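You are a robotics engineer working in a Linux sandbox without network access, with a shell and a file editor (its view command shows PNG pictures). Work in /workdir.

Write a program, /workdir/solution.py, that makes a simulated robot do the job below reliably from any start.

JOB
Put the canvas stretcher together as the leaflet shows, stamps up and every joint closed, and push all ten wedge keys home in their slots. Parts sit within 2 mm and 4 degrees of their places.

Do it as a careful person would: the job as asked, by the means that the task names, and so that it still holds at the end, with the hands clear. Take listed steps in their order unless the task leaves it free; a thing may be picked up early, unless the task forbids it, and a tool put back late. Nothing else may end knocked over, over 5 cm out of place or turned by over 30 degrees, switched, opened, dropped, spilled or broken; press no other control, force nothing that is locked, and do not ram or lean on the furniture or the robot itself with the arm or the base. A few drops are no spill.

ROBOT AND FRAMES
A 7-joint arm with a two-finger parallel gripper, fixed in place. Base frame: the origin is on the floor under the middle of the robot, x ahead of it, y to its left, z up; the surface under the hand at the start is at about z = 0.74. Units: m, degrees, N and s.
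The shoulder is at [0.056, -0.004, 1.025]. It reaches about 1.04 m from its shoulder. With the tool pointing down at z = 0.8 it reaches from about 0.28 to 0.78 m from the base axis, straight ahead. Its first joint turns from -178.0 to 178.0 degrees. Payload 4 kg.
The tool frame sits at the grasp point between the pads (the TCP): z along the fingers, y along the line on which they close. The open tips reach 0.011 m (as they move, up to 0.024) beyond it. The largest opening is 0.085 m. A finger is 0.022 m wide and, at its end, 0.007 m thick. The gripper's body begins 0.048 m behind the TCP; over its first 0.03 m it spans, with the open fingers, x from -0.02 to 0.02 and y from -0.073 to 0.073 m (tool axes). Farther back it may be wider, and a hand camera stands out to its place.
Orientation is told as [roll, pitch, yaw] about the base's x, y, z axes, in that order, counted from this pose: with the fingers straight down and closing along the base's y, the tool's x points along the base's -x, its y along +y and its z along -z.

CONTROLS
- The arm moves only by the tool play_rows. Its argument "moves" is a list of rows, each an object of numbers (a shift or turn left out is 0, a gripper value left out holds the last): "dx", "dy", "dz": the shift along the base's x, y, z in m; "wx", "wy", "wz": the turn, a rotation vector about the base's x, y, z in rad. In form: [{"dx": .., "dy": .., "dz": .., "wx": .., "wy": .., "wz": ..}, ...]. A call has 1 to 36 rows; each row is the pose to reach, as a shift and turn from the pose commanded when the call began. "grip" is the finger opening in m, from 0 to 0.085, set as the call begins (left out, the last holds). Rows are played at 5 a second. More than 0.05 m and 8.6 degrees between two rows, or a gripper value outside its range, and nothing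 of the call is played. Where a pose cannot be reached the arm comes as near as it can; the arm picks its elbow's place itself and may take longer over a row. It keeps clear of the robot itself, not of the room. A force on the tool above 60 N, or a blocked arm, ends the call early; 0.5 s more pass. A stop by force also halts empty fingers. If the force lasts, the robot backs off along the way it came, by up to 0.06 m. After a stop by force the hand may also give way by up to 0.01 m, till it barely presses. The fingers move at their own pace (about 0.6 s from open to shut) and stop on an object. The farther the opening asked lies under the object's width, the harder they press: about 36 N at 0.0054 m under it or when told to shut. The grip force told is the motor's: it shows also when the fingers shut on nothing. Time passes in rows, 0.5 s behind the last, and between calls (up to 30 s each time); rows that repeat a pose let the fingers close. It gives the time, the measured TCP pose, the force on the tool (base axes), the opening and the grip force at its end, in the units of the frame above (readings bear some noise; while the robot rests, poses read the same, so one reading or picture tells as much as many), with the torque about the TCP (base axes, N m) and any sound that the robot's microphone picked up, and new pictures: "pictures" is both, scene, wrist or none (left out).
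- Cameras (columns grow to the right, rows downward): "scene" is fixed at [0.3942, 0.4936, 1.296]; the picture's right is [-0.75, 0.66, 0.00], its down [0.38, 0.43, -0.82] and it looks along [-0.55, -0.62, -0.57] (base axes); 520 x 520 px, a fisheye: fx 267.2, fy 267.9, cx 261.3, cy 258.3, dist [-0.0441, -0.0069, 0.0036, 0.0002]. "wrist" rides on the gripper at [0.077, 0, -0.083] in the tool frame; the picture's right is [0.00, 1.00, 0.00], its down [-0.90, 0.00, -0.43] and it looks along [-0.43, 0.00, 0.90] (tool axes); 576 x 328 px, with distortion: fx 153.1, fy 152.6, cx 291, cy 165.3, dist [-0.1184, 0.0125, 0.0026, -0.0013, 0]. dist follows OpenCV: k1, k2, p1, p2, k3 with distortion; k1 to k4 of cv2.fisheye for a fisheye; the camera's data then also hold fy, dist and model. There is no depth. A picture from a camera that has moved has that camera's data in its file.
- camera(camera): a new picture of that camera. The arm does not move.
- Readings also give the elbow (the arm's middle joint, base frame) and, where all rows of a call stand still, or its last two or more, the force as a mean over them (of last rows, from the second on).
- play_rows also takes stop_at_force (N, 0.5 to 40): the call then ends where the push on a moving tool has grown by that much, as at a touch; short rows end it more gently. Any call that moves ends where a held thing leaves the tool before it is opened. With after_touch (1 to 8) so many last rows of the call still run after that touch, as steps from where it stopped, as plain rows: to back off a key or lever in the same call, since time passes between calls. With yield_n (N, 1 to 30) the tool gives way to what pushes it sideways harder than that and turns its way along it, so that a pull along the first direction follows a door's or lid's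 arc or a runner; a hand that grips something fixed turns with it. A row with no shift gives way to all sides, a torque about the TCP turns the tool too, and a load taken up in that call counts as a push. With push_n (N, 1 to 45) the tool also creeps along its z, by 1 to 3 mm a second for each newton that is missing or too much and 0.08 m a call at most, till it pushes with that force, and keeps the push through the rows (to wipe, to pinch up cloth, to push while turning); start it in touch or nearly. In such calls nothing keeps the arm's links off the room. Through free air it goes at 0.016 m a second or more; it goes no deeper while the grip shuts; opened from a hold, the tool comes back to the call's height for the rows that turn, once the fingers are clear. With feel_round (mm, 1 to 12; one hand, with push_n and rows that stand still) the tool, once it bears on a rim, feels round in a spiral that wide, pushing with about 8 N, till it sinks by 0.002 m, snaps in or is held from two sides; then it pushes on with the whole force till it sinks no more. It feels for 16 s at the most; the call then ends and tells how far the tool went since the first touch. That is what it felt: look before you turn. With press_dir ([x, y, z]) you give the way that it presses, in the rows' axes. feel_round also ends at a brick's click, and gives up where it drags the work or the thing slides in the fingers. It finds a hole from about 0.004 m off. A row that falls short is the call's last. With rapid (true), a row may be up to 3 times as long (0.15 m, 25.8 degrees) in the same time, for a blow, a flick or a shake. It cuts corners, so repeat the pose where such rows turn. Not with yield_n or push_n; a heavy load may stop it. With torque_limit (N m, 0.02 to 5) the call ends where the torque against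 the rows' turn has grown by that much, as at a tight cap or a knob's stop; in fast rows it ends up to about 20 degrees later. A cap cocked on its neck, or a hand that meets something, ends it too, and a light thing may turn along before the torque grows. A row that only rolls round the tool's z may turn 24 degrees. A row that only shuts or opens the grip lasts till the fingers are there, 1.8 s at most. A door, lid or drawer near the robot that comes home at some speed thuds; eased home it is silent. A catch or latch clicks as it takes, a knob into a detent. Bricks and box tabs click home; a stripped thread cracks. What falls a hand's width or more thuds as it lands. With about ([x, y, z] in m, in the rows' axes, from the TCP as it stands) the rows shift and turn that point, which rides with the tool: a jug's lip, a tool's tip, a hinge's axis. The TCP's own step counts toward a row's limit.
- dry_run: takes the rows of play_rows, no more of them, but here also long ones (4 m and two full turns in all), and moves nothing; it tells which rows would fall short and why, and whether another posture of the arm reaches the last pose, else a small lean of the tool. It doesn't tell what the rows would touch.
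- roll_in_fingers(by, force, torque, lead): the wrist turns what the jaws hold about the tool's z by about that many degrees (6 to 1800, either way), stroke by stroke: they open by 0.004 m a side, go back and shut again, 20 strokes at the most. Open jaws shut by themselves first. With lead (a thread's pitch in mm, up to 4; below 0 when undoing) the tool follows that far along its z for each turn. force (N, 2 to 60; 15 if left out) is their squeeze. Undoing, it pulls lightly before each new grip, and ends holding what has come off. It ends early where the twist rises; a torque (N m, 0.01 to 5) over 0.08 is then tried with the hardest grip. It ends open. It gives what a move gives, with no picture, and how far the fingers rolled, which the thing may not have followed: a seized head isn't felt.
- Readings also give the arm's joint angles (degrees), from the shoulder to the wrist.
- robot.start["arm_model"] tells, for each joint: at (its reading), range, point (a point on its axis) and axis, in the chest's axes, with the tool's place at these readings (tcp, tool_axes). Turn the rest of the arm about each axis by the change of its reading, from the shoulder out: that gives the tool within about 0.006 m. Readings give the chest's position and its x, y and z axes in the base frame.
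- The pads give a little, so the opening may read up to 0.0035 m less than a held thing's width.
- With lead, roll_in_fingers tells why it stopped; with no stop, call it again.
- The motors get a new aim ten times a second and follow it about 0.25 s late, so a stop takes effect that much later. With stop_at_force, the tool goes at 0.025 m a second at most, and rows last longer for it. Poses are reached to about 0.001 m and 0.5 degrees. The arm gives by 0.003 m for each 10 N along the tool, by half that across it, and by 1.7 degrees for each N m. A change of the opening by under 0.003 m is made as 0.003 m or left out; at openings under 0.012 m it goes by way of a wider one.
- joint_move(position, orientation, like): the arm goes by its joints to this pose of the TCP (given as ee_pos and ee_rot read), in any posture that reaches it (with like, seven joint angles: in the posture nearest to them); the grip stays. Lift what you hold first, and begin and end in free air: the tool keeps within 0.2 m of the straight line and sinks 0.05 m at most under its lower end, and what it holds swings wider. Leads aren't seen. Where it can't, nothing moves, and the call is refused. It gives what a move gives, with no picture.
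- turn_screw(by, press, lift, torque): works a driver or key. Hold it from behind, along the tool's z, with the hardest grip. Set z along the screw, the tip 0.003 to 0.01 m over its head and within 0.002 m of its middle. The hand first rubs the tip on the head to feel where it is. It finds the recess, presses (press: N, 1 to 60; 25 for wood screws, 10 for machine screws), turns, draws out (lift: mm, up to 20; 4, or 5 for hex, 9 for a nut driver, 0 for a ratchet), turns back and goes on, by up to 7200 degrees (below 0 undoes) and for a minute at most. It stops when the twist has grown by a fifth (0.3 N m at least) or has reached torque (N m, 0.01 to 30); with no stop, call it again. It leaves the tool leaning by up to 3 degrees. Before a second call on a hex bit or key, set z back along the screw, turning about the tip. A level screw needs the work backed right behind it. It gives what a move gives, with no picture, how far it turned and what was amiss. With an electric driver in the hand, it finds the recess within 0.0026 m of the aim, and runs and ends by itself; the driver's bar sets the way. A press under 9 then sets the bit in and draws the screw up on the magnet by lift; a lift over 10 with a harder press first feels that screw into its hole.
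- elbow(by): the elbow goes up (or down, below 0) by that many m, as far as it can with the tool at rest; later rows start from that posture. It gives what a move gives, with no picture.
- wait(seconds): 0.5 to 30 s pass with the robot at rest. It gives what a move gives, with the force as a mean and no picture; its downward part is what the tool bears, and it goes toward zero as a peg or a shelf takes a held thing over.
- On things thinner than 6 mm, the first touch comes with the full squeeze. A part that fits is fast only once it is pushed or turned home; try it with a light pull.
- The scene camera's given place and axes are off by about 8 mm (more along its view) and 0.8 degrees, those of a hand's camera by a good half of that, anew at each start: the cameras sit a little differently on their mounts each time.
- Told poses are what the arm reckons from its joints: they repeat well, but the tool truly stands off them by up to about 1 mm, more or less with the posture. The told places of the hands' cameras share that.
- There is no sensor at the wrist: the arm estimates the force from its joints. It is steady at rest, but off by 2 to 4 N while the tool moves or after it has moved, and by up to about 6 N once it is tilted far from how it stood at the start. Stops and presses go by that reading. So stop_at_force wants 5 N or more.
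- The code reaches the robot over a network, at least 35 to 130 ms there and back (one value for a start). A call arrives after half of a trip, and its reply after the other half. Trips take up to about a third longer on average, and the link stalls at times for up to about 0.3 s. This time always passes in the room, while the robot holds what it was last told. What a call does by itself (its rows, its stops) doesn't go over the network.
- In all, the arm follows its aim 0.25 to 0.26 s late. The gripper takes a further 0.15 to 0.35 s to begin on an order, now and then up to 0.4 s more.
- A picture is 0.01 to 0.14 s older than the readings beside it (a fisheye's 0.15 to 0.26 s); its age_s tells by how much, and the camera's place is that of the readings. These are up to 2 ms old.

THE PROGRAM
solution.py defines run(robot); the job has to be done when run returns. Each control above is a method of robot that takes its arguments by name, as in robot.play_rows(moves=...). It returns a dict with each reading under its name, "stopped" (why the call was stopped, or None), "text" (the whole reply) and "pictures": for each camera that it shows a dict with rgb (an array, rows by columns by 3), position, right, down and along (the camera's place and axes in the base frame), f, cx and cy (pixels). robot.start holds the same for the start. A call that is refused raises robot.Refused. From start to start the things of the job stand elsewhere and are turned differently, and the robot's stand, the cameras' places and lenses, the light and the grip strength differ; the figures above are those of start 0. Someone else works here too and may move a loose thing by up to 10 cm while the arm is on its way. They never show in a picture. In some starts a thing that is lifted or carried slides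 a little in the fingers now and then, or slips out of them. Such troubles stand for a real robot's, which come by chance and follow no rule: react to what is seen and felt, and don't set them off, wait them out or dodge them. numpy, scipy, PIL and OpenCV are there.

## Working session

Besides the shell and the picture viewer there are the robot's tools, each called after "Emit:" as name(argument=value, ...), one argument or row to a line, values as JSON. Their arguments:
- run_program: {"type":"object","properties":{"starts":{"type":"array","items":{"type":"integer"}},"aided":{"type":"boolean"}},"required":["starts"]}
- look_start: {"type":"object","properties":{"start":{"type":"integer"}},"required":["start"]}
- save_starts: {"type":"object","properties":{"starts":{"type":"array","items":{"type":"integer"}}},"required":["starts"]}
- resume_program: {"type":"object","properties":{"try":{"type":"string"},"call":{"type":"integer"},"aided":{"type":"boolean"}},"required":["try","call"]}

Start 0 reads:
clock: 0.0
ee_pos: [0.3821, -0.3179, 1.0373]
ee_rot: [0.1, 0.0, 0.0]
contact_force: [0.0, 0.0, 0.0]
moment: [0.0, 0.0, 0.0]
opening: 0.0851
grasp_force: 0.1
joint angles: [-43.0, 20.3, 2.7, 83.0, -1.0, 76.7, -134.3]
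elbow: [0.1632, -0.1041, 1.419]
chest position: [-0.0001, 0.0, 1.0248]
chest axes: [[1.0, 0.0002, 0.0], [-0.0002, 1.0, 0.0], [0.0, 0.0, 1.0]]
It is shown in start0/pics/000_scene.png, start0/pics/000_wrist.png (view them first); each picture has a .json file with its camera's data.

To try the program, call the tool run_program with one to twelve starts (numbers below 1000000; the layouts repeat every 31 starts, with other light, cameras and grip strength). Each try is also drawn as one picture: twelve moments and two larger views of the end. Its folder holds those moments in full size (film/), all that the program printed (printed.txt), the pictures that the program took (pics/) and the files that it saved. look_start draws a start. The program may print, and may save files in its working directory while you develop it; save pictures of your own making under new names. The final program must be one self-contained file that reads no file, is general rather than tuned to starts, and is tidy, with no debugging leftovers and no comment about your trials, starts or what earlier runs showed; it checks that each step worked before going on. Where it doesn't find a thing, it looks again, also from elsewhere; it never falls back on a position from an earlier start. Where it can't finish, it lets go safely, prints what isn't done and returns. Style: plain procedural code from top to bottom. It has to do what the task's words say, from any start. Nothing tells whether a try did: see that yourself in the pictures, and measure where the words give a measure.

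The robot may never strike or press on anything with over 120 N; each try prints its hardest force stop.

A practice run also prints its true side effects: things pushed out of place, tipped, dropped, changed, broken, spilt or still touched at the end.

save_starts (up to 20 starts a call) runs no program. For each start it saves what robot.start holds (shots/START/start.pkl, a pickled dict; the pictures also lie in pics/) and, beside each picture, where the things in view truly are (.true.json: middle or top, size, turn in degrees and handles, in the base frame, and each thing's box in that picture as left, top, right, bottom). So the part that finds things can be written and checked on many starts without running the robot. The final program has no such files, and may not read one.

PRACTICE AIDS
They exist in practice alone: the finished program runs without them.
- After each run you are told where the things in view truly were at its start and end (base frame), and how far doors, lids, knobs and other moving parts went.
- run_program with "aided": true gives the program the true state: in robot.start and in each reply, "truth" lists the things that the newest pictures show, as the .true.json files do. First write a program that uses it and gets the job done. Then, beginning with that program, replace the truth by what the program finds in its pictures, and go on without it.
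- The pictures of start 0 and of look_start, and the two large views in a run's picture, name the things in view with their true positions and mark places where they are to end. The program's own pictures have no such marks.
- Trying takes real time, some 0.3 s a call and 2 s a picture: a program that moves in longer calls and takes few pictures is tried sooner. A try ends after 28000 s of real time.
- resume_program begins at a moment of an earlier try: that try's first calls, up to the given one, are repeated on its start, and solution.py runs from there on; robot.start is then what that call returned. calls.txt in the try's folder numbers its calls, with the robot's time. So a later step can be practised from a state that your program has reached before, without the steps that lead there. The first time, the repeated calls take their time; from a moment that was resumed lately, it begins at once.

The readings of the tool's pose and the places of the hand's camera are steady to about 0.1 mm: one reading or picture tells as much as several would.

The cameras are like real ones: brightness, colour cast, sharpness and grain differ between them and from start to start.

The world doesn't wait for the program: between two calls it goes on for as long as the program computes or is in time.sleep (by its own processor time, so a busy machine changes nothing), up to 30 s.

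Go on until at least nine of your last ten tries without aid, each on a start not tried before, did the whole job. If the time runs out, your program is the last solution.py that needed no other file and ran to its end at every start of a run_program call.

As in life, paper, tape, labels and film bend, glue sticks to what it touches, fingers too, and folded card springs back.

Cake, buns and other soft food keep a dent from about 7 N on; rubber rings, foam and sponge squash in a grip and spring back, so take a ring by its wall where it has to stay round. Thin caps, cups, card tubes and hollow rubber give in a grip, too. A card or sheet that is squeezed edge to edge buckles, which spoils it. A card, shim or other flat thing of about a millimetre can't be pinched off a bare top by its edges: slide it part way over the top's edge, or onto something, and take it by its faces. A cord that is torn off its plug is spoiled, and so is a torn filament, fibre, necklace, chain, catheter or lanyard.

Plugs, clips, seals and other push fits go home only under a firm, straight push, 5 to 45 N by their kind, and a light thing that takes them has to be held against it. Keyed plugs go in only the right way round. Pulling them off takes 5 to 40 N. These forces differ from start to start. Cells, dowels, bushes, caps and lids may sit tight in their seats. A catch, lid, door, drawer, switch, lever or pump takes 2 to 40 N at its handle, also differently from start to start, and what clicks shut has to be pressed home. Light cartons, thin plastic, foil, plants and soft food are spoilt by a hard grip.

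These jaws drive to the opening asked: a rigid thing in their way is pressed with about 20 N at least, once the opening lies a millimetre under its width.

```bash
cd /workdir; ls -laR . | head -50; cat start0/pics/*.json; nproc; free -g; python3 -c "import cv2, scipy, numpy; print(cv2.__version__, scipy.__version__, numpy.__version__)"
```

```text
.:
total 16
drwxr-xr-x  4 agent agent 4096 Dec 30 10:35 .
drwxr-xr-x 22 root  root  4096 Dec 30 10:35 ..
drwxr-xr-x  2 agent agent 4096 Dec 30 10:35 pics
drwxr-xr-x  3 agent agent 4096 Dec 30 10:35 start0

./pics:
total 8
drwxr-xr-x 2 agent agent 4096 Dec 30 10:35 .
drwxr-xr-x 4 agent agent 4096 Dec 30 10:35 ..

./start0:
total 12
drwxr-xr-x 3 agent agent 4096 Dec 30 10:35 .
drwxr-xr-x 4 agent agent 4096 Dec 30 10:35 ..
drwxr-xr-x 2 agent agent 4096 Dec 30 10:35 pics

./start0/pics:
total 684
drwxr-xr-x 2 agent agent   4096 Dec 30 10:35 .
drwxr-xr-x 3 agent agent   4096 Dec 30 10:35 ..
-rw-r--r-- 1 agent agent    273 Jan  1  1970 000_scene.json
-rw-r--r-- 1 agent agent 414111 Jan  1  1970 000_scene.png
-rw-r--r-- 1 agent agent    275 Jan  1  1970 000_wrist.json
-rw-r--r-- 1 agent agent 263784 Jan  1  1970 000_wrist.png
{"position": [0.3942, 0.4936, 1.296], "right": [-0.7485, 0.6632, 0.0], "down": [0.3778, 0.4264, -0.8219], "along": [-0.545, -0.6152, -0.5696], "f": 267.2, "cx": 261.3, "cy": 258.3, "fy": 267.9, "dist": [-0.0441, -0.0069, 0.0036, 0.0002], "model": "fisheye", "age_s": 0.158}{"position": [0.305, -0.3178, 1.1204], "right": [-0.0001, 1.0, 0.0014], "down": [0.9033, -0.0005, 0.4291], "along": [0.4291, 0.0012, -0.9033], "f": 153.1, "cx": 291.0, "cy": 165.3, "fy": 152.6, "dist": [-0.1184, 0.0125, 0.0026, -0.0013, 0], "model": "radial", "age_s": 0.048}2
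               total        used        free      shared  buff/cache   available
Mem:               3           0           3           0           0           3
Swap:              0           0           0
4.12.0 1.16.1 2.3.5
```

View /workdir/start0/pics/000_scene.png

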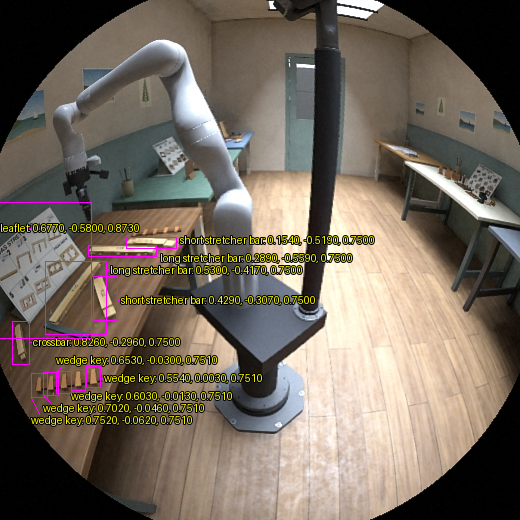

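View /workdir/start0/pics/000_wrist.png

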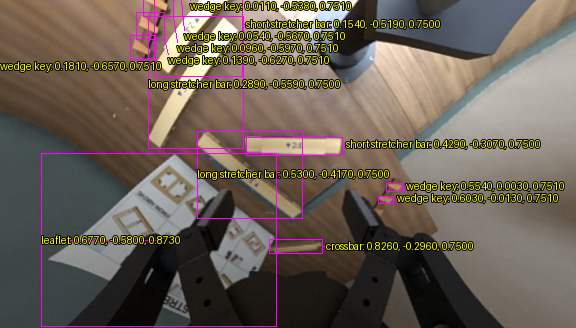

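Emit:
save_starts(
  starts=[0,1,2,3,4,5,6,7,8,9,10,11,12,13,14,15],
)

```text
shots/0: start.pkl, pics/000_scene.true.json, pics/000_wrist.true.json
shots/1: start.pkl, pics/000_scene.true.json, pics/000_wrist.true.json
shots/2: start.pkl, pics/000_scene.true.json, pics/000_wrist.true.json
shots/3: start.pkl, pics/000_scene.true.json, pics/000_wrist.true.json
shots/4: start.pkl, pics/000_scene.true.json, pics/000_wrist.true.json
shots/5: start.pkl, pics/000_scene.true.json, pics/000_wrist.true.json
shots/6: start.pkl, pics/000_scene.true.json, pics/000_wrist.true.json
shots/7: start.pkl, pics/000_scene.true.json, pics/000_wrist.true.json
shots/8: start.pkl, pics/000_scene.true.json, pics/000_wrist.true.json
shots/9: start.pkl, pics/000_scene.true.json, pics/000_wrist.true.json
shots/10: start.pkl, pics/000_scene.true.json, pics/000_wrist.true.json
shots/11: start.pkl, pics/000_scene.true.json, pics/000_wrist.true.json
shots/12: start.pkl, pics/000_scene.true.json, pics/000_wrist.true.json
shots/13: start.pkl, pics/000_scene.true.json, pics/000_wrist.true.json
shots/14: start.pkl, pics/000_scene.true.json, pics/000_wrist.true.json
shots/15: start.pkl, pics/000_scene.true.json, pics/000_wrist.true.json
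```

```bash
cd /workdir; ls -la shots/0 shots/0/pics; cat shots/0/pics/000_wrist.true.json; echo; cat shots/0/pics/000_scene.true.json; python3 -c "
import pickle
d=pickle.load(open('shots/0/start.pkl','rb'))
for k,v in d.items():
    if k=='pictures':
        for c,p in v.items():
            print(c,{a:(b if a!='rgb' else b.shape) for a,b in p.items()})
    else: print(k,v)
"
```

```text
shots/0:
total 1364
drwxr-xr-x  3 agent agent    4096 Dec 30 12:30 .
drwxr-xr-x 18 agent agent    4096 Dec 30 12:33 ..
drwxr-xr-x  2 agent agent    4096 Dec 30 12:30 pics
-rw-r--r--  1 agent agent 1380871 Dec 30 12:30 start.pkl

shots/0/pics:
total 668
drwxr-xr-x 2 agent agent   4096 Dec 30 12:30 .
drwxr-xr-x 3 agent agent   4096 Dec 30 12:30 ..
-rw-r--r-- 1 agent agent    273 Jan  1  1970 000_scene.json
-rw-r--r-- 1 agent agent 408409 Jan  1  1970 000_scene.png
-rw-r--r-- 1 agent agent   2620 Jan  1  1970 000_scene.true.json
-rw-r--r-- 1 agent agent    275 Jan  1  1970 000_wrist.json
-rw-r--r-- 1 agent agent 248196 Jan  1  1970 000_wrist.png
-rw-r--r-- 1 agent agent   2685 Jan  1  1970 000_wrist.true.json
{"time_s": 0.0, "things": [{"name": "short stretcher bar", "centre": [0.429, -0.307, 0.75], "size": [0.24, 0.04, 0.02], "yaw": 89.0, "tilt": 0, "foot_top_z": [0.74, 0.76], "box": [246, 137, 342, 155]}, {"name": "short stretcher bar", "centre": [0.154, -0.519, 0.75], "size": [0.24, 0.04, 0.02], "yaw": -49.0, "tilt": 0, "foot_top_z": [0.74, 0.76], "box": [154, -27, 242, 76]}, {"name": "crossbar", "centre": [0.826, -0.296, 0.75], "size": [0.196, 0.03, 0.02], "yaw": -82.0, "tilt": 0, "foot_top_z": [0.74, 0.76], "box": [269, 239, 322, 253]}, {"name": "long stretcher bar", "centre": [0.289, -0.559, 0.75], "size": [0.35, 0.04, 0.02], "yaw": 135.0, "tilt": 0, "foot_top_z": [0.74, 0.76], "box":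 [148, 16, 243, 148]}, {"name": "wedge key", "centre": [0.554, 0.003, 0.751], "size": [0.022, 0.048, 0.005], "yaw": 162.0, "tilt": 0, "foot_top_z": [0.749, 0.754], "box": [386, 183, 402, 191]}, {"name": "wedge key", "centre": [0.011, -0.538, 0.751], "size": [0.022, 0.048, 0.005], "yaw": -35.0, "tilt": 0, "foot_top_z": [0.749, 0.754], "box": [171, -55, 186, -44]}, {"name": "wedge key", "centre": [0.603, -0.013, 0.751], "size": [0.022, 0.048, 0.005], "yaw": 162.0, "tilt": 0, "foot_top_z": [0.749, 0.754], "box": [378, 196, 393, 203]}, {"name": "wedge key", "centre": [0.054, -0.567, 0.751], "size": [0.022, 0.048, 0.005], "yaw": -35.0, "tilt": 0, "foot_top_z": [0.749, 0.754], "box": [149, -46, 180, -10]}, {"name": "wedge key", "centre": [0.653, -0.03, 0.751], "size": [0.022, 0.048, 0.005], "yaw": 162.0, "tilt": 0, "foot_top_z": [0.749, 0.754]}, {"name": "wedge key", "centre": [0.096, -0.597, 0.751], "size": [0.022, 0.048, 0.005], "yaw": -35.0, "tilt": 0, "foot_top_z": [0.749, 0.754], "box": [143, -13, 173, 16]}, {"name": "wedge key", "centre": [0.702, -0.046, 0.751], "size": [0.022, 0.048, 0.005], "yaw": 162.0, "tilt": 0, "foot_top_z": [0.749, 0.754]}, {"name": "wedge key", "centre": [0.139, -0.627, 0.751], "size": [0.022, 0.048, 0.005], "yaw": -35.0, "tilt": 0, "foot_top_z": [0.749, 0.754], "box": [136, 12, 164, 39]}, {"name": "wedge key", "centre": [0.752, -0.062, 0.751], "size": [0.022, 0.048, 0.005], "yaw": 162.0, "tilt": 0, "foot_top_z": [0.749, 0.754]}, {"name": "wedge key", "centre": [0.181, -0.657, 0.751], "size": [0.022, 0.048, 0.005], "yaw": -35.0, "tilt": 0, "foot_top_z": [0.749, 0.754], "box": [130, 35, 155, 59]}, {"name": "long stretcher bar", "centre": [0.53, -0.417, 0.75], "size": [0.35, 0.04, 0.02], "yaw": -135.0, "tilt": 0, "foot_top_z": [0.74, 0.76], "box":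 [197, 131, 302, 218]}, {"name": "leaflet", "centre": [0.677, -0.58, 0.873], "size": [0.42, 0.193, 0.265], "yaw": -140.0, "tilt": 0, "foot_top_z": [0.74, 1.005], "box": [41, 153, 276, 326]}]}
{"time_s": 0.0, "things": [{"name": "short stretcher bar", "centre": [0.429, -0.307, 0.75], "size": [0.24, 0.04, 0.02], "yaw": 89.0, "tilt": 0, "foot_top_z": [0.74, 0.76], "box": [93, 276, 117, 320]}, {"name": "short stretcher bar", "centre": [0.154, -0.519, 0.75], "size": [0.24, 0.04, 0.02], "yaw": -49.0, "tilt": 0, "foot_top_z": [0.74, 0.76], "box": [126, 237, 176, 248]}, {"name": "crossbar", "centre": [0.826, -0.296, 0.75], "size": [0.196, 0.03, 0.02], "yaw": -82.0, "tilt": 0, "foot_top_z": [0.74, 0.76], "box": [12, 321, 29, 364]}, {"name": "long stretcher bar", "centre": [0.289, -0.559, 0.75], "size": [0.35, 0.04, 0.02], "yaw": 135.0, "tilt": 0, "foot_top_z": [0.74, 0.76], "box": [88, 245, 156, 256]}, {"name": "wedge key", "centre": [0.554, 0.003, 0.751], "size": [0.022, 0.048, 0.005], "yaw": 162.0, "tilt": 0, "foot_top_z": [0.749, 0.754], "box": [86, 366, 100, 387]}, {"name": "wedge key", "centre": [0.011, -0.538, 0.751], "size": [0.022, 0.048, 0.005], "yaw": -35.0, "tilt": 0, "foot_top_z": [0.749, 0.754]}, {"name": "wedge key", "centre": [0.603, -0.013, 0.751], "size": [0.022, 0.048, 0.005], "yaw": 162.0, "tilt": 0, "foot_top_z": [0.749, 0.754], "box": [71, 369, 85, 390]}, {"name": "wedge key", "centre": [0.054, -0.567, 0.751], "size": [0.022, 0.048, 0.005], "yaw": -35.0, "tilt": 0, "foot_top_z": [0.749, 0.754]}, {"name": "wedge key", "centre": [0.653, -0.03, 0.751], "size": [0.022, 0.048, 0.005], "yaw": 162.0, "tilt": 0, "foot_top_z": [0.749, 0.754], "box": [56, 371, 71, 393]}, {"name": "wedge key", "centre": [0.096, -0.597, 0.751], "size": [0.022, 0.048, 0.005], "yaw": -35.0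, "tilt": 0, "foot_top_z": [0.749, 0.754]}, {"name": "wedge key", "centre": [0.702, -0.046, 0.751], "size": [0.022, 0.048, 0.005], "yaw": 162.0, "tilt": 0, "foot_top_z": [0.749, 0.754], "box": [43, 372, 58, 395]}, {"name": "wedge key", "centre": [0.139, -0.627, 0.751], "size": [0.022, 0.048, 0.005], "yaw": -35.0, "tilt": 0, "foot_top_z": [0.749, 0.754]}, {"name": "wedge key", "centre": [0.752, -0.062, 0.751], "size": [0.022, 0.048, 0.005], "yaw": 162.0, "tilt": 0, "foot_top_z": [0.749, 0.754], "box": [31, 373, 47, 397]}, {"name": "wedge key", "centre": [0.181, -0.657, 0.751], "size": [0.022, 0.048, 0.005], "yaw": -35.0, "tilt": 0, "foot_top_z": [0.749, 0.754]}, {"name": "long stretcher bar", "centre": [0.53, -0.417, 0.75], "size": [0.35, 0.04, 0.02], "yaw": -135.0, "tilt": 0, "foot_top_z": [0.74, 0.76], "box": [45, 261, 106, 334]}, {"name": "leaflet", "centre": [0.677, -0.58, 0.873], "size": [0.42, 0.193, 0.265], "yaw": -140.0, "tilt": 0, "foot_top_z": [0.74, 1.005], "box": [-13, 202, 91, 338]}]}stopped None
text clock: 0.0
ee_pos: [0.3821, -0.3179, 1.0373]
ee_rot: [0.1, 0.0, 0.0]
contact_force: [0.0, 0.0, 0.0]
moment: [0.0, 0.0, 0.0]
opening: 0.0851
grasp_force: 0.1
joint angles: [-43.0, 20.3, 2.7, 83.0, -1.0, 76.7, -134.3]
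elbow: [0.1632, -0.1041, 1.419]
chest position: [-0.0001, 0.0, 1.0248]
chest axes: [[1.0, 0.0002, 0.0], [-0.0002, 1.0, 0.0], [0.0, 0.0, 1.0]]
clock 0.0
ee_pos [0.3821, -0.3179, 1.0373]
ee_rot [0.1, 0.0, 0.0]
contact_force [0.0, 0.0, 0.0]
moment [0.0, 0.0, 0.0]
opening 0.0851
grasp_force 0.1
joint angles [-43.0, 20.3, 2.7, 83.0, -1.0, 76.7, -134.3]
elbow [0.1632, -0.1041, 1.419]
chest position [-0.0001, 0.0, 1.0248]
chest axes [[1.0, 0.0002, 0.0], [-0.0002, 1.0, 0.0], [0.0, 0.0, 1.0]]
scene {'position': array([0.3942, 0.4936, 1.296 ]), 'right': array([-0.7485,  0.6632,  0.    ]), 'down': array([ 0.3778,  0.4264, -0.8219]), 'along': array([-0.545 , -0.6152, -0.5696]), 'f': 267.2, 'cx': 261.3, 'cy': 258.3, 'fy': 267.9, 'dist': array([-0.0441, -0.0069,  0.0036,  0.0002]), 'model': 'fisheye', 'age_s': 0.158, 'rgb': (520, 520, 3)}
wrist {'position': array([ 0.305 , -0.3178,  1.1204]), 'right': array([-1.0e-04,  1.0e+00,  1.4e-03]), 'down': array([ 9.033e-01, -5.000e-04,  4.291e-01]), 'along': array([ 0.4291,  0.0012, -0.9033]), 'f': 153.1, 'cx': 291.0, 'cy': 165.3, 'fy': 152.6, 'dist': array([-0.1184,  0.0125,  0.0026, -0.0013,  0.    ]), 'model': 'radial', 'age_s': 0.048, 'rgb': (328, 576, 3)}
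arm_model {'at': [-43.03, 20.34, 2.67, 82.97, -1.02, 76.72, -134.28], 'range': [[-175.0, 175.0], [-126.0, 126.0], [-175.0, 175.0], [2.0, 145.0], [-175.0, 175.0], [-117.0, 117.0], [-175.0, 175.0]], 'point': [[0.06, 0.0, -0.1284], [0.0563, -0.0039, 0.0], [0.1054, -0.0585, 0.1973], [0.1635, -0.1039, 0.3944], [0.3095, -0.2448, 0.3464], [0.3816, -0.3185, 0.322], [0.3818, -0.3182, 0.1546]], 'axis': [[0.0, 0.0, 1.0], [0.6824, 0.731, 0.0], [-0.2541, 0.2372, -0.9376], [0.7136, 0.7004, -0.0162], [-0.679, 0.6972, 0.2299], [0.7166, 0.6975, 0.0012], [-0.0007, -0.001, 1.0]], 'slides': [False, False, False, False, False, False, False], 'tcp': [0.3819, -0.3181, 0.0125], 'tool_axes': [[-1.0, 0.0009, -0.0007], [0.0009, 1.0, 0.001], [0.0007, 0.001, -1.0]]}
```

```bash
cd /workdir; mkdir -p v; python3 -c "
import cv2,numpy as np
ims=[cv2.imread(f'shots/{i}/pics/000_wrist.png') for i in range(12)]
rows=[np.hstack(ims[i*3:i*3+3]) for i in range(4)]
cv2.imwrite('v/w.png',np.vstack(rows))
ims=[cv2.imread(f'shots/{i}/pics/000_scene.png') for i in range(12)]
rows=[np.hstack(ims[i*4:i*4+4]) for i in range(3)]
cv2.imwrite('v/s.png',np.vstack(rows))
cv2.imwrite('v/w0.png',cv2.resize(cv2.imread('shots/0/pics/000_wrist.png'),None,fx=3,fy=3,interpolation=cv2.INTER_CUBIC))
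"
python3 -c "
import json,pickle
for i in range(16):
    d=pickle.load(open(f'/workdir/shots/{i}/start.pkl','rb'))
    t=json.load(open(f'/workdir/shots/{i}/pics/000_wrist.true.json'))['things']
    print(i,d['ee_pos'],d['ee_rot'],d['joint angles'], d['chest position'])
    for x in t:
        if x['name']!='wedge key': print('    ',x['name'],x['centre'],x['size'],x['yaw'])
    print('    ',[(x['centre'][:2],x['yaw']) for x in t if x['name']=='wedge key'])
"
```

```text
0 [0.3821, -0.3179, 1.0373] [0.1, 0.0, 0.0] [-43.0, 20.3, 2.7, 83.0, -1.0, 76.7, -134.3] [-0.0001, 0.0, 1.0248]
     short stretcher bar [0.429, -0.307, 0.75] [0.24, 0.04, 0.02] 89.0
     short stretcher bar [0.154, -0.519, 0.75] [0.24, 0.04, 0.02] -49.0
     crossbar [0.826, -0.296, 0.75] [0.196, 0.03, 0.02] -82.0
     long stretcher bar [0.289, -0.559, 0.75] [0.35, 0.04, 0.02] 135.0
     long stretcher bar [0.53, -0.417, 0.75] [0.35, 0.04, 0.02] -135.0
     leaflet [0.677, -0.58, 0.873] [0.42, 0.193, 0.265] -140.0
     [([0.554, 0.003], 162.0), ([0.011, -0.538], -35.0), ([0.603, -0.013], 162.0), ([0.054, -0.567], -35.0), ([0.653, -0.03], 162.0), ([0.096, -0.597], -35.0), ([0.702, -0.046], 162.0), ([0.139, -0.627], -35.0), ([0.752, -0.062], 162.0), ([0.181, -0.657], -35.0)]
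1 [0.4532, 0.083, 1.0546] [0.2, 0.0, 0.0] [-32.1, 24.8, -65.1, 88.4, 22.4, 81.2, 145.6] [-0.0001, 0.0, 1.0246]
     short stretcher bar [0.407, 0.026, 0.75] [0.24, 0.04, 0.02] 18.0
     short stretcher bar [0.449, -0.415, 0.75] [0.24, 0.04, 0.02] 6.0
     crossbar [0.38, 0.249, 0.75] [0.196, 0.03, 0.02] -98.0
     long stretcher bar [0.469, -0.324, 0.75] [0.35, 0.04, 0.02] 172.0
     long stretcher bar [0.57, -0.07, 0.75] [0.35, 0.04, 0.02] -90.0
     leaflet [0.81, 0.028, 0.873] [0.42, 0.193, 0.265] -89.0
     [([0.413, 0.407], 180.0), ([0.396, -0.511], -20.0), ([0.465, 0.407], 180.0), ([0.445, -0.528], -20.0), ([0.517, 0.407], 180.0), ([0.494, -0.546], -20.0), ([0.569, 0.407], 180.0), ([0.543, -0.564], -20.0), ([0.621, 0.407], 180.0), ([0.591, -0.581], -20.0)]
2 [0.444, 0.1195, 1.0898] [0.0, 0.0, 0.1] [-27.4, 24.6, -68.2, 82.9, 22.8, 87.7, 140.2] [0.0002, 0.0002, 1.0249]
     short stretcher bar [0.205, 0.71, 0.75] [0.24, 0.04, 0.02] 42.0
     short stretcher bar [0.886, -0.126, 0.75] [0.24, 0.04, 0.02] 41.0
     crossbar [0.265, 0.45, 0.75] [0.196, 0.03, 0.02] 69.0
     long stretcher bar [0.519, 0.119, 0.75] [0.35, 0.04, 0.02] -16.0
     long stretcher bar [0.558, 0.318, 0.75] [0.35, 0.04, 0.02] -45.0
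     [([0.157, 0.551], -146.0), ([0.635, -0.077], 11.0), ([0.2, 0.58], -146.0), ([0.687, -0.068], 11.0), ([0.244, 0.609], -146.0), ([0.738, -0.058], 11.0), ([0.287, 0.638], -146.0), ([0.789, -0.048], 11.0), ([0.33, 0.667], -146.0), ([0.84, -0.039], 11.0)]
3 [0.5072, -0.1966, 0.9845] [-0.2, -0.1, 0.1] [-0.1, 29.9, 38.3, 83.5, -18.8, 72.9, -139.8] [0.0002, -0.0001, 1.0248]
     short stretcher bar [0.685, -0.239, 0.75] [0.24, 0.04, 0.02] 48.0
     short stretcher bar [0.259, -0.367, 0.75] [0.24, 0.04, 0.02] 55.0
     crossbar [0.701, 0.022, 0.75] [0.196, 0.03, 0.02] 134.0
     long stretcher bar [0.166, -0.57, 0.75] [0.35, 0.04, 0.02] 136.0
     long stretcher bar [0.424, -0.452, 0.75] [0.35, 0.04, 0.02] -135.0
     key rest [0.584, -0.08, 0.744] [0.024, 0.25, 0.009] -126.0
     [([0.498, -0.021], 144.0), ([-0.018, -0.678], -20.0), ([0.54, -0.052], 144.0), ([0.031, -0.695], -20.0), ([0.583, -0.082], 144.0), ([0.08, -0.713], -20.0), ([0.625, -0.113], 144.0), ([0.129, -0.73], -20.0), ([0.667, -0.143], 144.0), ([0.178, -0.747], -20.0)]
4 [0.1965, -0.4158, 1.0531] [0.0, 0.0, 0.0] [-71.3, 17.9, 1.0, 83.6, -0.3, 78.5, -107.6] [-0.0, 0.0002, 1.0248]
     short stretcher bar [0.499, -0.093, 0.75] [0.24, 0.04, 0.02] -48.0
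     short stretcher bar [0.166, -0.605, 0.75] [0.24, 0.04, 0.02] -49.0
     crossbar [0.52, -0.005, 0.75] [0.196, 0.03, 0.02] -41.0
     long stretcher bar [0.184, -0.435, 0.75] [0.35, 0.04, 0.02] 133.0
     long stretcher bar [0.364, -0.297, 0.75] [0.35, 0.04, 0.02] 11.0
     leaflet [0.503, -0.573, 0.873] [0.42, 0.193, 0.265] -138.0
     [([0.583, 0.107], 132.0), ([-0.002, -0.633], -37.0), ([0.618, 0.068], 132.0), ([0.04, -0.664], -37.0), ([0.652, 0.03], 132.0), ([0.081, -0.696], -37.0), ([0.687, -0.009], 132.0), ([0.123, -0.727], -37.0), ([0.721, -0.048], 132.0), ([0.164, -0.759], -37.0)]
5 [0.2837, 0.362, 1.0778] [0.0, 0.0, 0.0] [57.4, 15.7, -0.9, 82.1, 0.2, 82.2, 121.6] [-0.0001, -0.0001, 1.0247]
     short stretcher bar [0.454, 0.568, 0.75] [0.24, 0.04, 0.02] -179.0
     short stretcher bar [0.385, -0.245, 0.75] [0.24, 0.04, 0.02] 174.0
     crossbar [0.321, 0.14, 0.75] [0.196, 0.03, 0.02] 90.0
     long stretcher bar [0.48, -0.467, 0.75] [0.35, 0.04, 0.02] -18.0
     long stretcher bar [0.486, 0.05, 0.75] [0.35, 0.04, 0.02] -91.0
     key rest [0.328, 0.369, 0.744] [0.024, 0.25, 0.009] -73.0
     [([0.23, 0.335], -163.0), ([0.231, -0.315], -8.0), ([0.28, 0.351], -163.0), ([0.283, -0.322], -8.0), ([0.329, 0.366], -163.0), ([0.334, -0.329], -8.0), ([0.379, 0.382], -163.0), ([0.386, -0.336], -8.0), ([0.429, 0.397], -163.0), ([0.437, -0.343], -8.0)]
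6 [0.0991, -0.363, 1.0807] [0.0, 0.0, 0.0] [-83.8, 7.5, 0.3, 92.0, 0.0, 80.5, -95.9] [-0.0001, -0.0001, 1.0248]
     short stretcher bar [0.544, -0.134, 0.75] [0.24, 0.04, 0.02] -65.0
     short stretcher bar [0.027, -0.554, 0.75] [0.24, 0.04, 0.02] -47.0
     crossbar [0.342, -0.185, 0.75] [0.196, 0.03, 0.02] -65.0
     long stretcher bar [0.118, -0.487, 0.75] [0.35, 0.04, 0.02] 135.0
     long stretcher bar [0.232, -0.361, 0.75] [0.35, 0.04, 0.02] -3.0
     [([0.608, -0.029], 154.0), ([-0.005, -0.63], -54.0), ([0.655, -0.052], 154.0), ([0.025, -0.672], -54.0), ([0.701, -0.074], 154.0), ([0.056, -0.714], -54.0), ([0.748, -0.097], 154.0), ([0.086, -0.757], -54.0), ([0.795, -0.12], 154.0), ([0.117, -0.799], -54.0)]
7 [0.3754, -0.2651, 1.0003] [0.0, 0.0, 0.0] [-29.0, 16.7, 14.7, 95.8, -4.5, 68.2, -135.1] [-0.0001, 0.0, 1.0248]
     short stretcher bar [0.318, -0.363, 0.75] [0.24, 0.04, 0.02] -92.0
     short stretcher bar [0.116, -0.595, 0.75] [0.24, 0.04, 0.02] -46.0
     crossbar [0.439, -0.12, 0.75] [0.196, 0.03, 0.02] 26.0
     long stretcher bar [0.197, -0.574, 0.75] [0.35, 0.04, 0.02] 132.0
     long stretcher bar [0.436, -0.49, 0.75] [0.35, 0.04, 0.02] 44.0
     key rest [0.664, -0.213, 0.744] [0.024, 0.25, 0.009] -122.0
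     [([0.574, -0.16], 148.0), ([0.012, -0.59], -70.0), ([0.618, -0.188], 148.0), ([0.029, -0.639], -70.0), ([0.662, -0.216], 148.0), ([0.047, -0.688], -70.0), ([0.706, -0.243], 148.0), ([0.065, -0.737], -70.0), ([0.083, -0.785], -70.0)]
8 [0.2744, -0.3689, 1.0856] [0.0, 0.0, 0.0] [-59.8, 15.8, 0.3, 80.6, -0.1, 83.6, -119.9] [-0.0001, -0.0001, 1.0249]
     short stretcher bar [0.634, 0.022, 0.75] [0.24, 0.04, 0.02] 132.0
     short stretcher bar [0.171, -0.476, 0.75] [0.24, 0.04, 0.02] -42.0
     crossbar [0.854, -0.105, 0.75] [0.196, 0.03, 0.02] -114.0
     long stretcher bar [0.223, -0.423, 0.75] [0.35, 0.04, 0.02] 134.0
     long stretcher bar [0.334, -0.253, 0.75] [0.35, 0.04, 0.02] 97.0
     key rest [0.096, -0.541, 0.744] [0.024, 0.25, 0.009] -138.0
     [([0.7, 0.189], 117.0), ([0.028, -0.463], -48.0), ([0.723, 0.143], 117.0), ([0.063, -0.501], -48.0), ([0.747, 0.096], 117.0), ([0.098, -0.54], -48.0), ([0.77, 0.05], 117.0), ([0.133, -0.578], -48.0), ([0.793, 0.003], 117.0), ([0.168, -0.617], -48.0)]
9 [0.433, -0.1553, 1.0662] [0.0, -0.1, 0.0] [-4.6, 13.2, 23.5, 88.5, -5.3, 79.3, -151.5] [0.0003, 0.0001, 1.0249]
     short stretcher bar [0.379, -0.322, 0.75] [0.24, 0.04, 0.02] 91.0
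     short stretcher bar [0.219, -0.654, 0.75] [0.24, 0.04, 0.02] -52.0
     crossbar [0.607, -0.068, 0.75] [0.196, 0.03, 0.02] 111.0
     long stretcher bar [0.244, -0.531, 0.75] [0.35, 0.04, 0.02] 142.0
     long stretcher bar [0.495, -0.452, 0.75] [0.35, 0.04, 0.02] -135.0
     key rest [0.704, -0.016, 0.744] [0.024, 0.25, 0.009] -133.0
     [([0.626, 0.054], 137.0), ([0.015, -0.66], -35.0), ([0.665, 0.018], 137.0), ([0.058, -0.69], -35.0), ([0.703, -0.017], 137.0), ([0.1, -0.72], -35.0), ([0.741, -0.053], 137.0), ([0.143, -0.75], -35.0), ([0.779, -0.088], 137.0), ([0.186, -0.78], -35.0)]
10 [0.4575, 0.2937, 1.0453] [0.1, -0.1, 0.0] [30.1, 26.3, -10.3, 72.8, 4.6, 81.1, 140.0] [0.0001, -0.0001, 1.025]
     short stretcher bar [0.55, 0.337, 0.75] [0.24, 0.04, 0.02] -1.0
     short stretcher bar [0.35, -0.359, 0.75] [0.24, 0.04, 0.02] 1.0
     crossbar [0.334, 0.486, 0.75] [0.196, 0.03, 0.02] 13.0
     long stretcher bar [0.42, -0.276, 0.75] [0.35, 0.04, 0.02] -175.0
     long stretcher bar [0.386, -0.048, 0.75] [0.35, 0.04, 0.02] -105.0
     key rest [0.371, 0.397, 0.744] [0.024, 0.25, 0.009] -85.0
     [([0.267, 0.386], -175.0), ([0.409, -0.537], 33.0), ([0.319, 0.39], -175.0), ([0.452, -0.508], 33.0), ([0.371, 0.395], -175.0), ([0.496, -0.48], 33.0), ([0.423, 0.399], -175.0), ([0.54, -0.452], 33.0), ([0.474, 0.403], -175.0), ([0.583, -0.424], 33.0)]
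11 [0.2173, -0.4195, 0.9995] [0.0, 0.0, 0.0] [-69.3, 21.2, 0.5, 88.8, -0.2, 69.9, -110.2] [0.0002, 0.0001, 1.025]
     short stretcher bar [0.619, -0.071, 0.75] [0.24, 0.04, 0.02] 154.0
     short stretcher bar [0.187, -0.548, 0.75] [0.24, 0.04, 0.02] -55.0
     crossbar [0.804, -0.249, 0.75] [0.196, 0.03, 0.02] 88.0
     long stretcher bar [0.434, -0.416, 0.75] [0.35, 0.04, 0.02] 81.0
     long stretcher bar [0.378, -0.211, 0.75] [0.35, 0.04, 0.02] 51.0
     key rest [0.134, -0.675, 0.744] [0.024, 0.25, 0.009] -124.0
     [([0.049, -0.615], -34.0), ([0.092, -0.644], -34.0), ([0.135, -0.673], -34.0), ([0.178, -0.702], -34.0), ([0.221, -0.732], -34.0)]
12 [0.095, -0.45, 1.0603] [0.0, 0.0, 0.0] [-76.7, 19.6, 13.2, 80.2, -4.4, 80.7, -90.2] [0.0, -0.0002, 1.0248]
     short stretcher bar [0.343, -0.233, 0.75] [0.24, 0.04, 0.02] -122.0
     short stretcher bar [0.184, -0.494, 0.75] [0.24, 0.04, 0.02] -49.0
     crossbar [0.681, -0.142, 0.75] [0.196, 0.03, 0.02] -36.0
     long stretcher bar [0.261, -0.429, 0.75] [0.35, 0.04, 0.02] 134.0
     long stretcher bar [0.467, -0.314, 0.75] [0.35, 0.04, 0.02] 48.0
     key rest [0.162, -0.666, 0.744] [0.024, 0.25, 0.009] -155.0
     [([0.656, 0.054], 129.0), ([0.12, -0.57], -65.0), ([0.689, 0.014], 129.0), ([0.142, -0.618], -65.0), ([0.722, -0.027], 129.0), ([0.164, -0.665], -65.0), ([0.755, -0.067], 129.0), ([0.186, -0.712], -65.0), ([0.788, -0.107], 129.0), ([0.208, -0.759], -65.0)]
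13 [0.261, -0.3535, 1.0057] [0.0, 0.0, 0.0] [-58.1, 15.6, 3.2, 95.8, -0.9, 68.6, -118.5] [-0.0001, -0.0001, 1.0248]
     short stretcher bar [0.519, -0.065, 0.75] [0.24, 0.04, 0.02] -26.0
     short stretcher bar [0.298, -0.334, 0.75] [0.24, 0.04, 0.02] 25.0
     crossbar [0.678, 0.103, 0.75] [0.196, 0.03, 0.02] 119.0
     long stretcher bar [0.256, -0.554, 0.75] [0.35, 0.04, 0.02] -47.0
     long stretcher bar [0.46, -0.346, 0.75] [0.35, 0.04, 0.02] -135.0
     key rest [0.059, -0.53, 0.744] [0.024, 0.25, 0.009] -142.0
     [([0.602, 0.053], 121.0), ([-0.002, -0.446], -52.0), ([0.629, 0.008], 121.0), ([0.029, -0.487], -52.0), ([0.656, -0.036], 121.0), ([0.061, -0.528], -52.0), ([0.683, -0.081], 121.0), ([0.093, -0.57], -52.0), ([0.71, -0.125], 121.0), ([0.125, -0.611], -52.0)]
14 [0.456, 0.0601, 1.0838] [0.0, 0.0, 0.0] [-34.2, 22.4, -62.7, 84.1, 19.8, 85.5, 151.7] [-0.0001, 0.0, 1.0247]
     short stretcher bar [0.576, -0.134, 0.75] [0.24, 0.04, 0.02] 140.0
     short stretcher bar [0.236, -0.668, 0.75] [0.24, 0.04, 0.02] -140.0
     crossbar [0.401, -0.206, 0.75] [0.196, 0.03, 0.02] -39.0
     long stretcher bar [0.226, -0.458, 0.75] [0.35, 0.04, 0.02] 43.0
     long stretcher bar [0.424, -0.382, 0.75] [0.35, 0.04, 0.02] -135.0
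     key rest [0.684, 0.002, 0.744] [0.024, 0.25, 0.009] -131.0
     [([0.604, 0.068], 139.0), ([-0.05, -0.474], -59.0), ([0.644, 0.034], 139.0), ([-0.023, -0.519], -59.0), ([0.683, 0.0], 139.0), ([0.004, -0.563], -59.0), ([0.722, -0.034], 139.0), ([0.032, -0.607], -59.0), ([0.761, -0.068], 139.0), ([0.059, -0.652], -59.0)]
15 [0.3098, -0.3906, 1.0553] [0.0, -0.1, 0.0] [-43.1, 21.8, 22.0, 78.7, -8.2, 81.0, -115.0] [-0.0, 0.0002, 1.0249]
     short stretcher bar [0.414, -0.112, 0.75] [0.24, 0.04, 0.02] 101.0
     short stretcher bar [0.259, -0.365, 0.75] [0.24, 0.04, 0.02] 42.0
     crossbar [0.683, 0.16, 0.75] [0.196, 0.03, 0.02] -20.0
     long stretcher bar [0.23, -0.616, 0.75] [0.35, 0.04, 0.02] -137.0
     long stretcher bar [0.679, -0.171, 0.75] [0.35, 0.04, 0.02] -42.0
     leaflet [0.574, -0.48, 0.873] [0.42, 0.193, 0.265] -134.0
     key rest [0.114, -0.496, 0.744] [0.024, 0.25, 0.009] -147.0
     [([0.613, 0.049], 142.0), ([0.06, -0.407], -57.0), ([0.654, 0.017], 142.0), ([0.088, -0.451], -57.0), ([0.695, -0.015], 142.0), ([0.116, -0.495], -57.0), ([0.736, -0.047], 142.0), ([0.144, -0.539], -57.0), ([0.172, -0.583], -57.0)]
```

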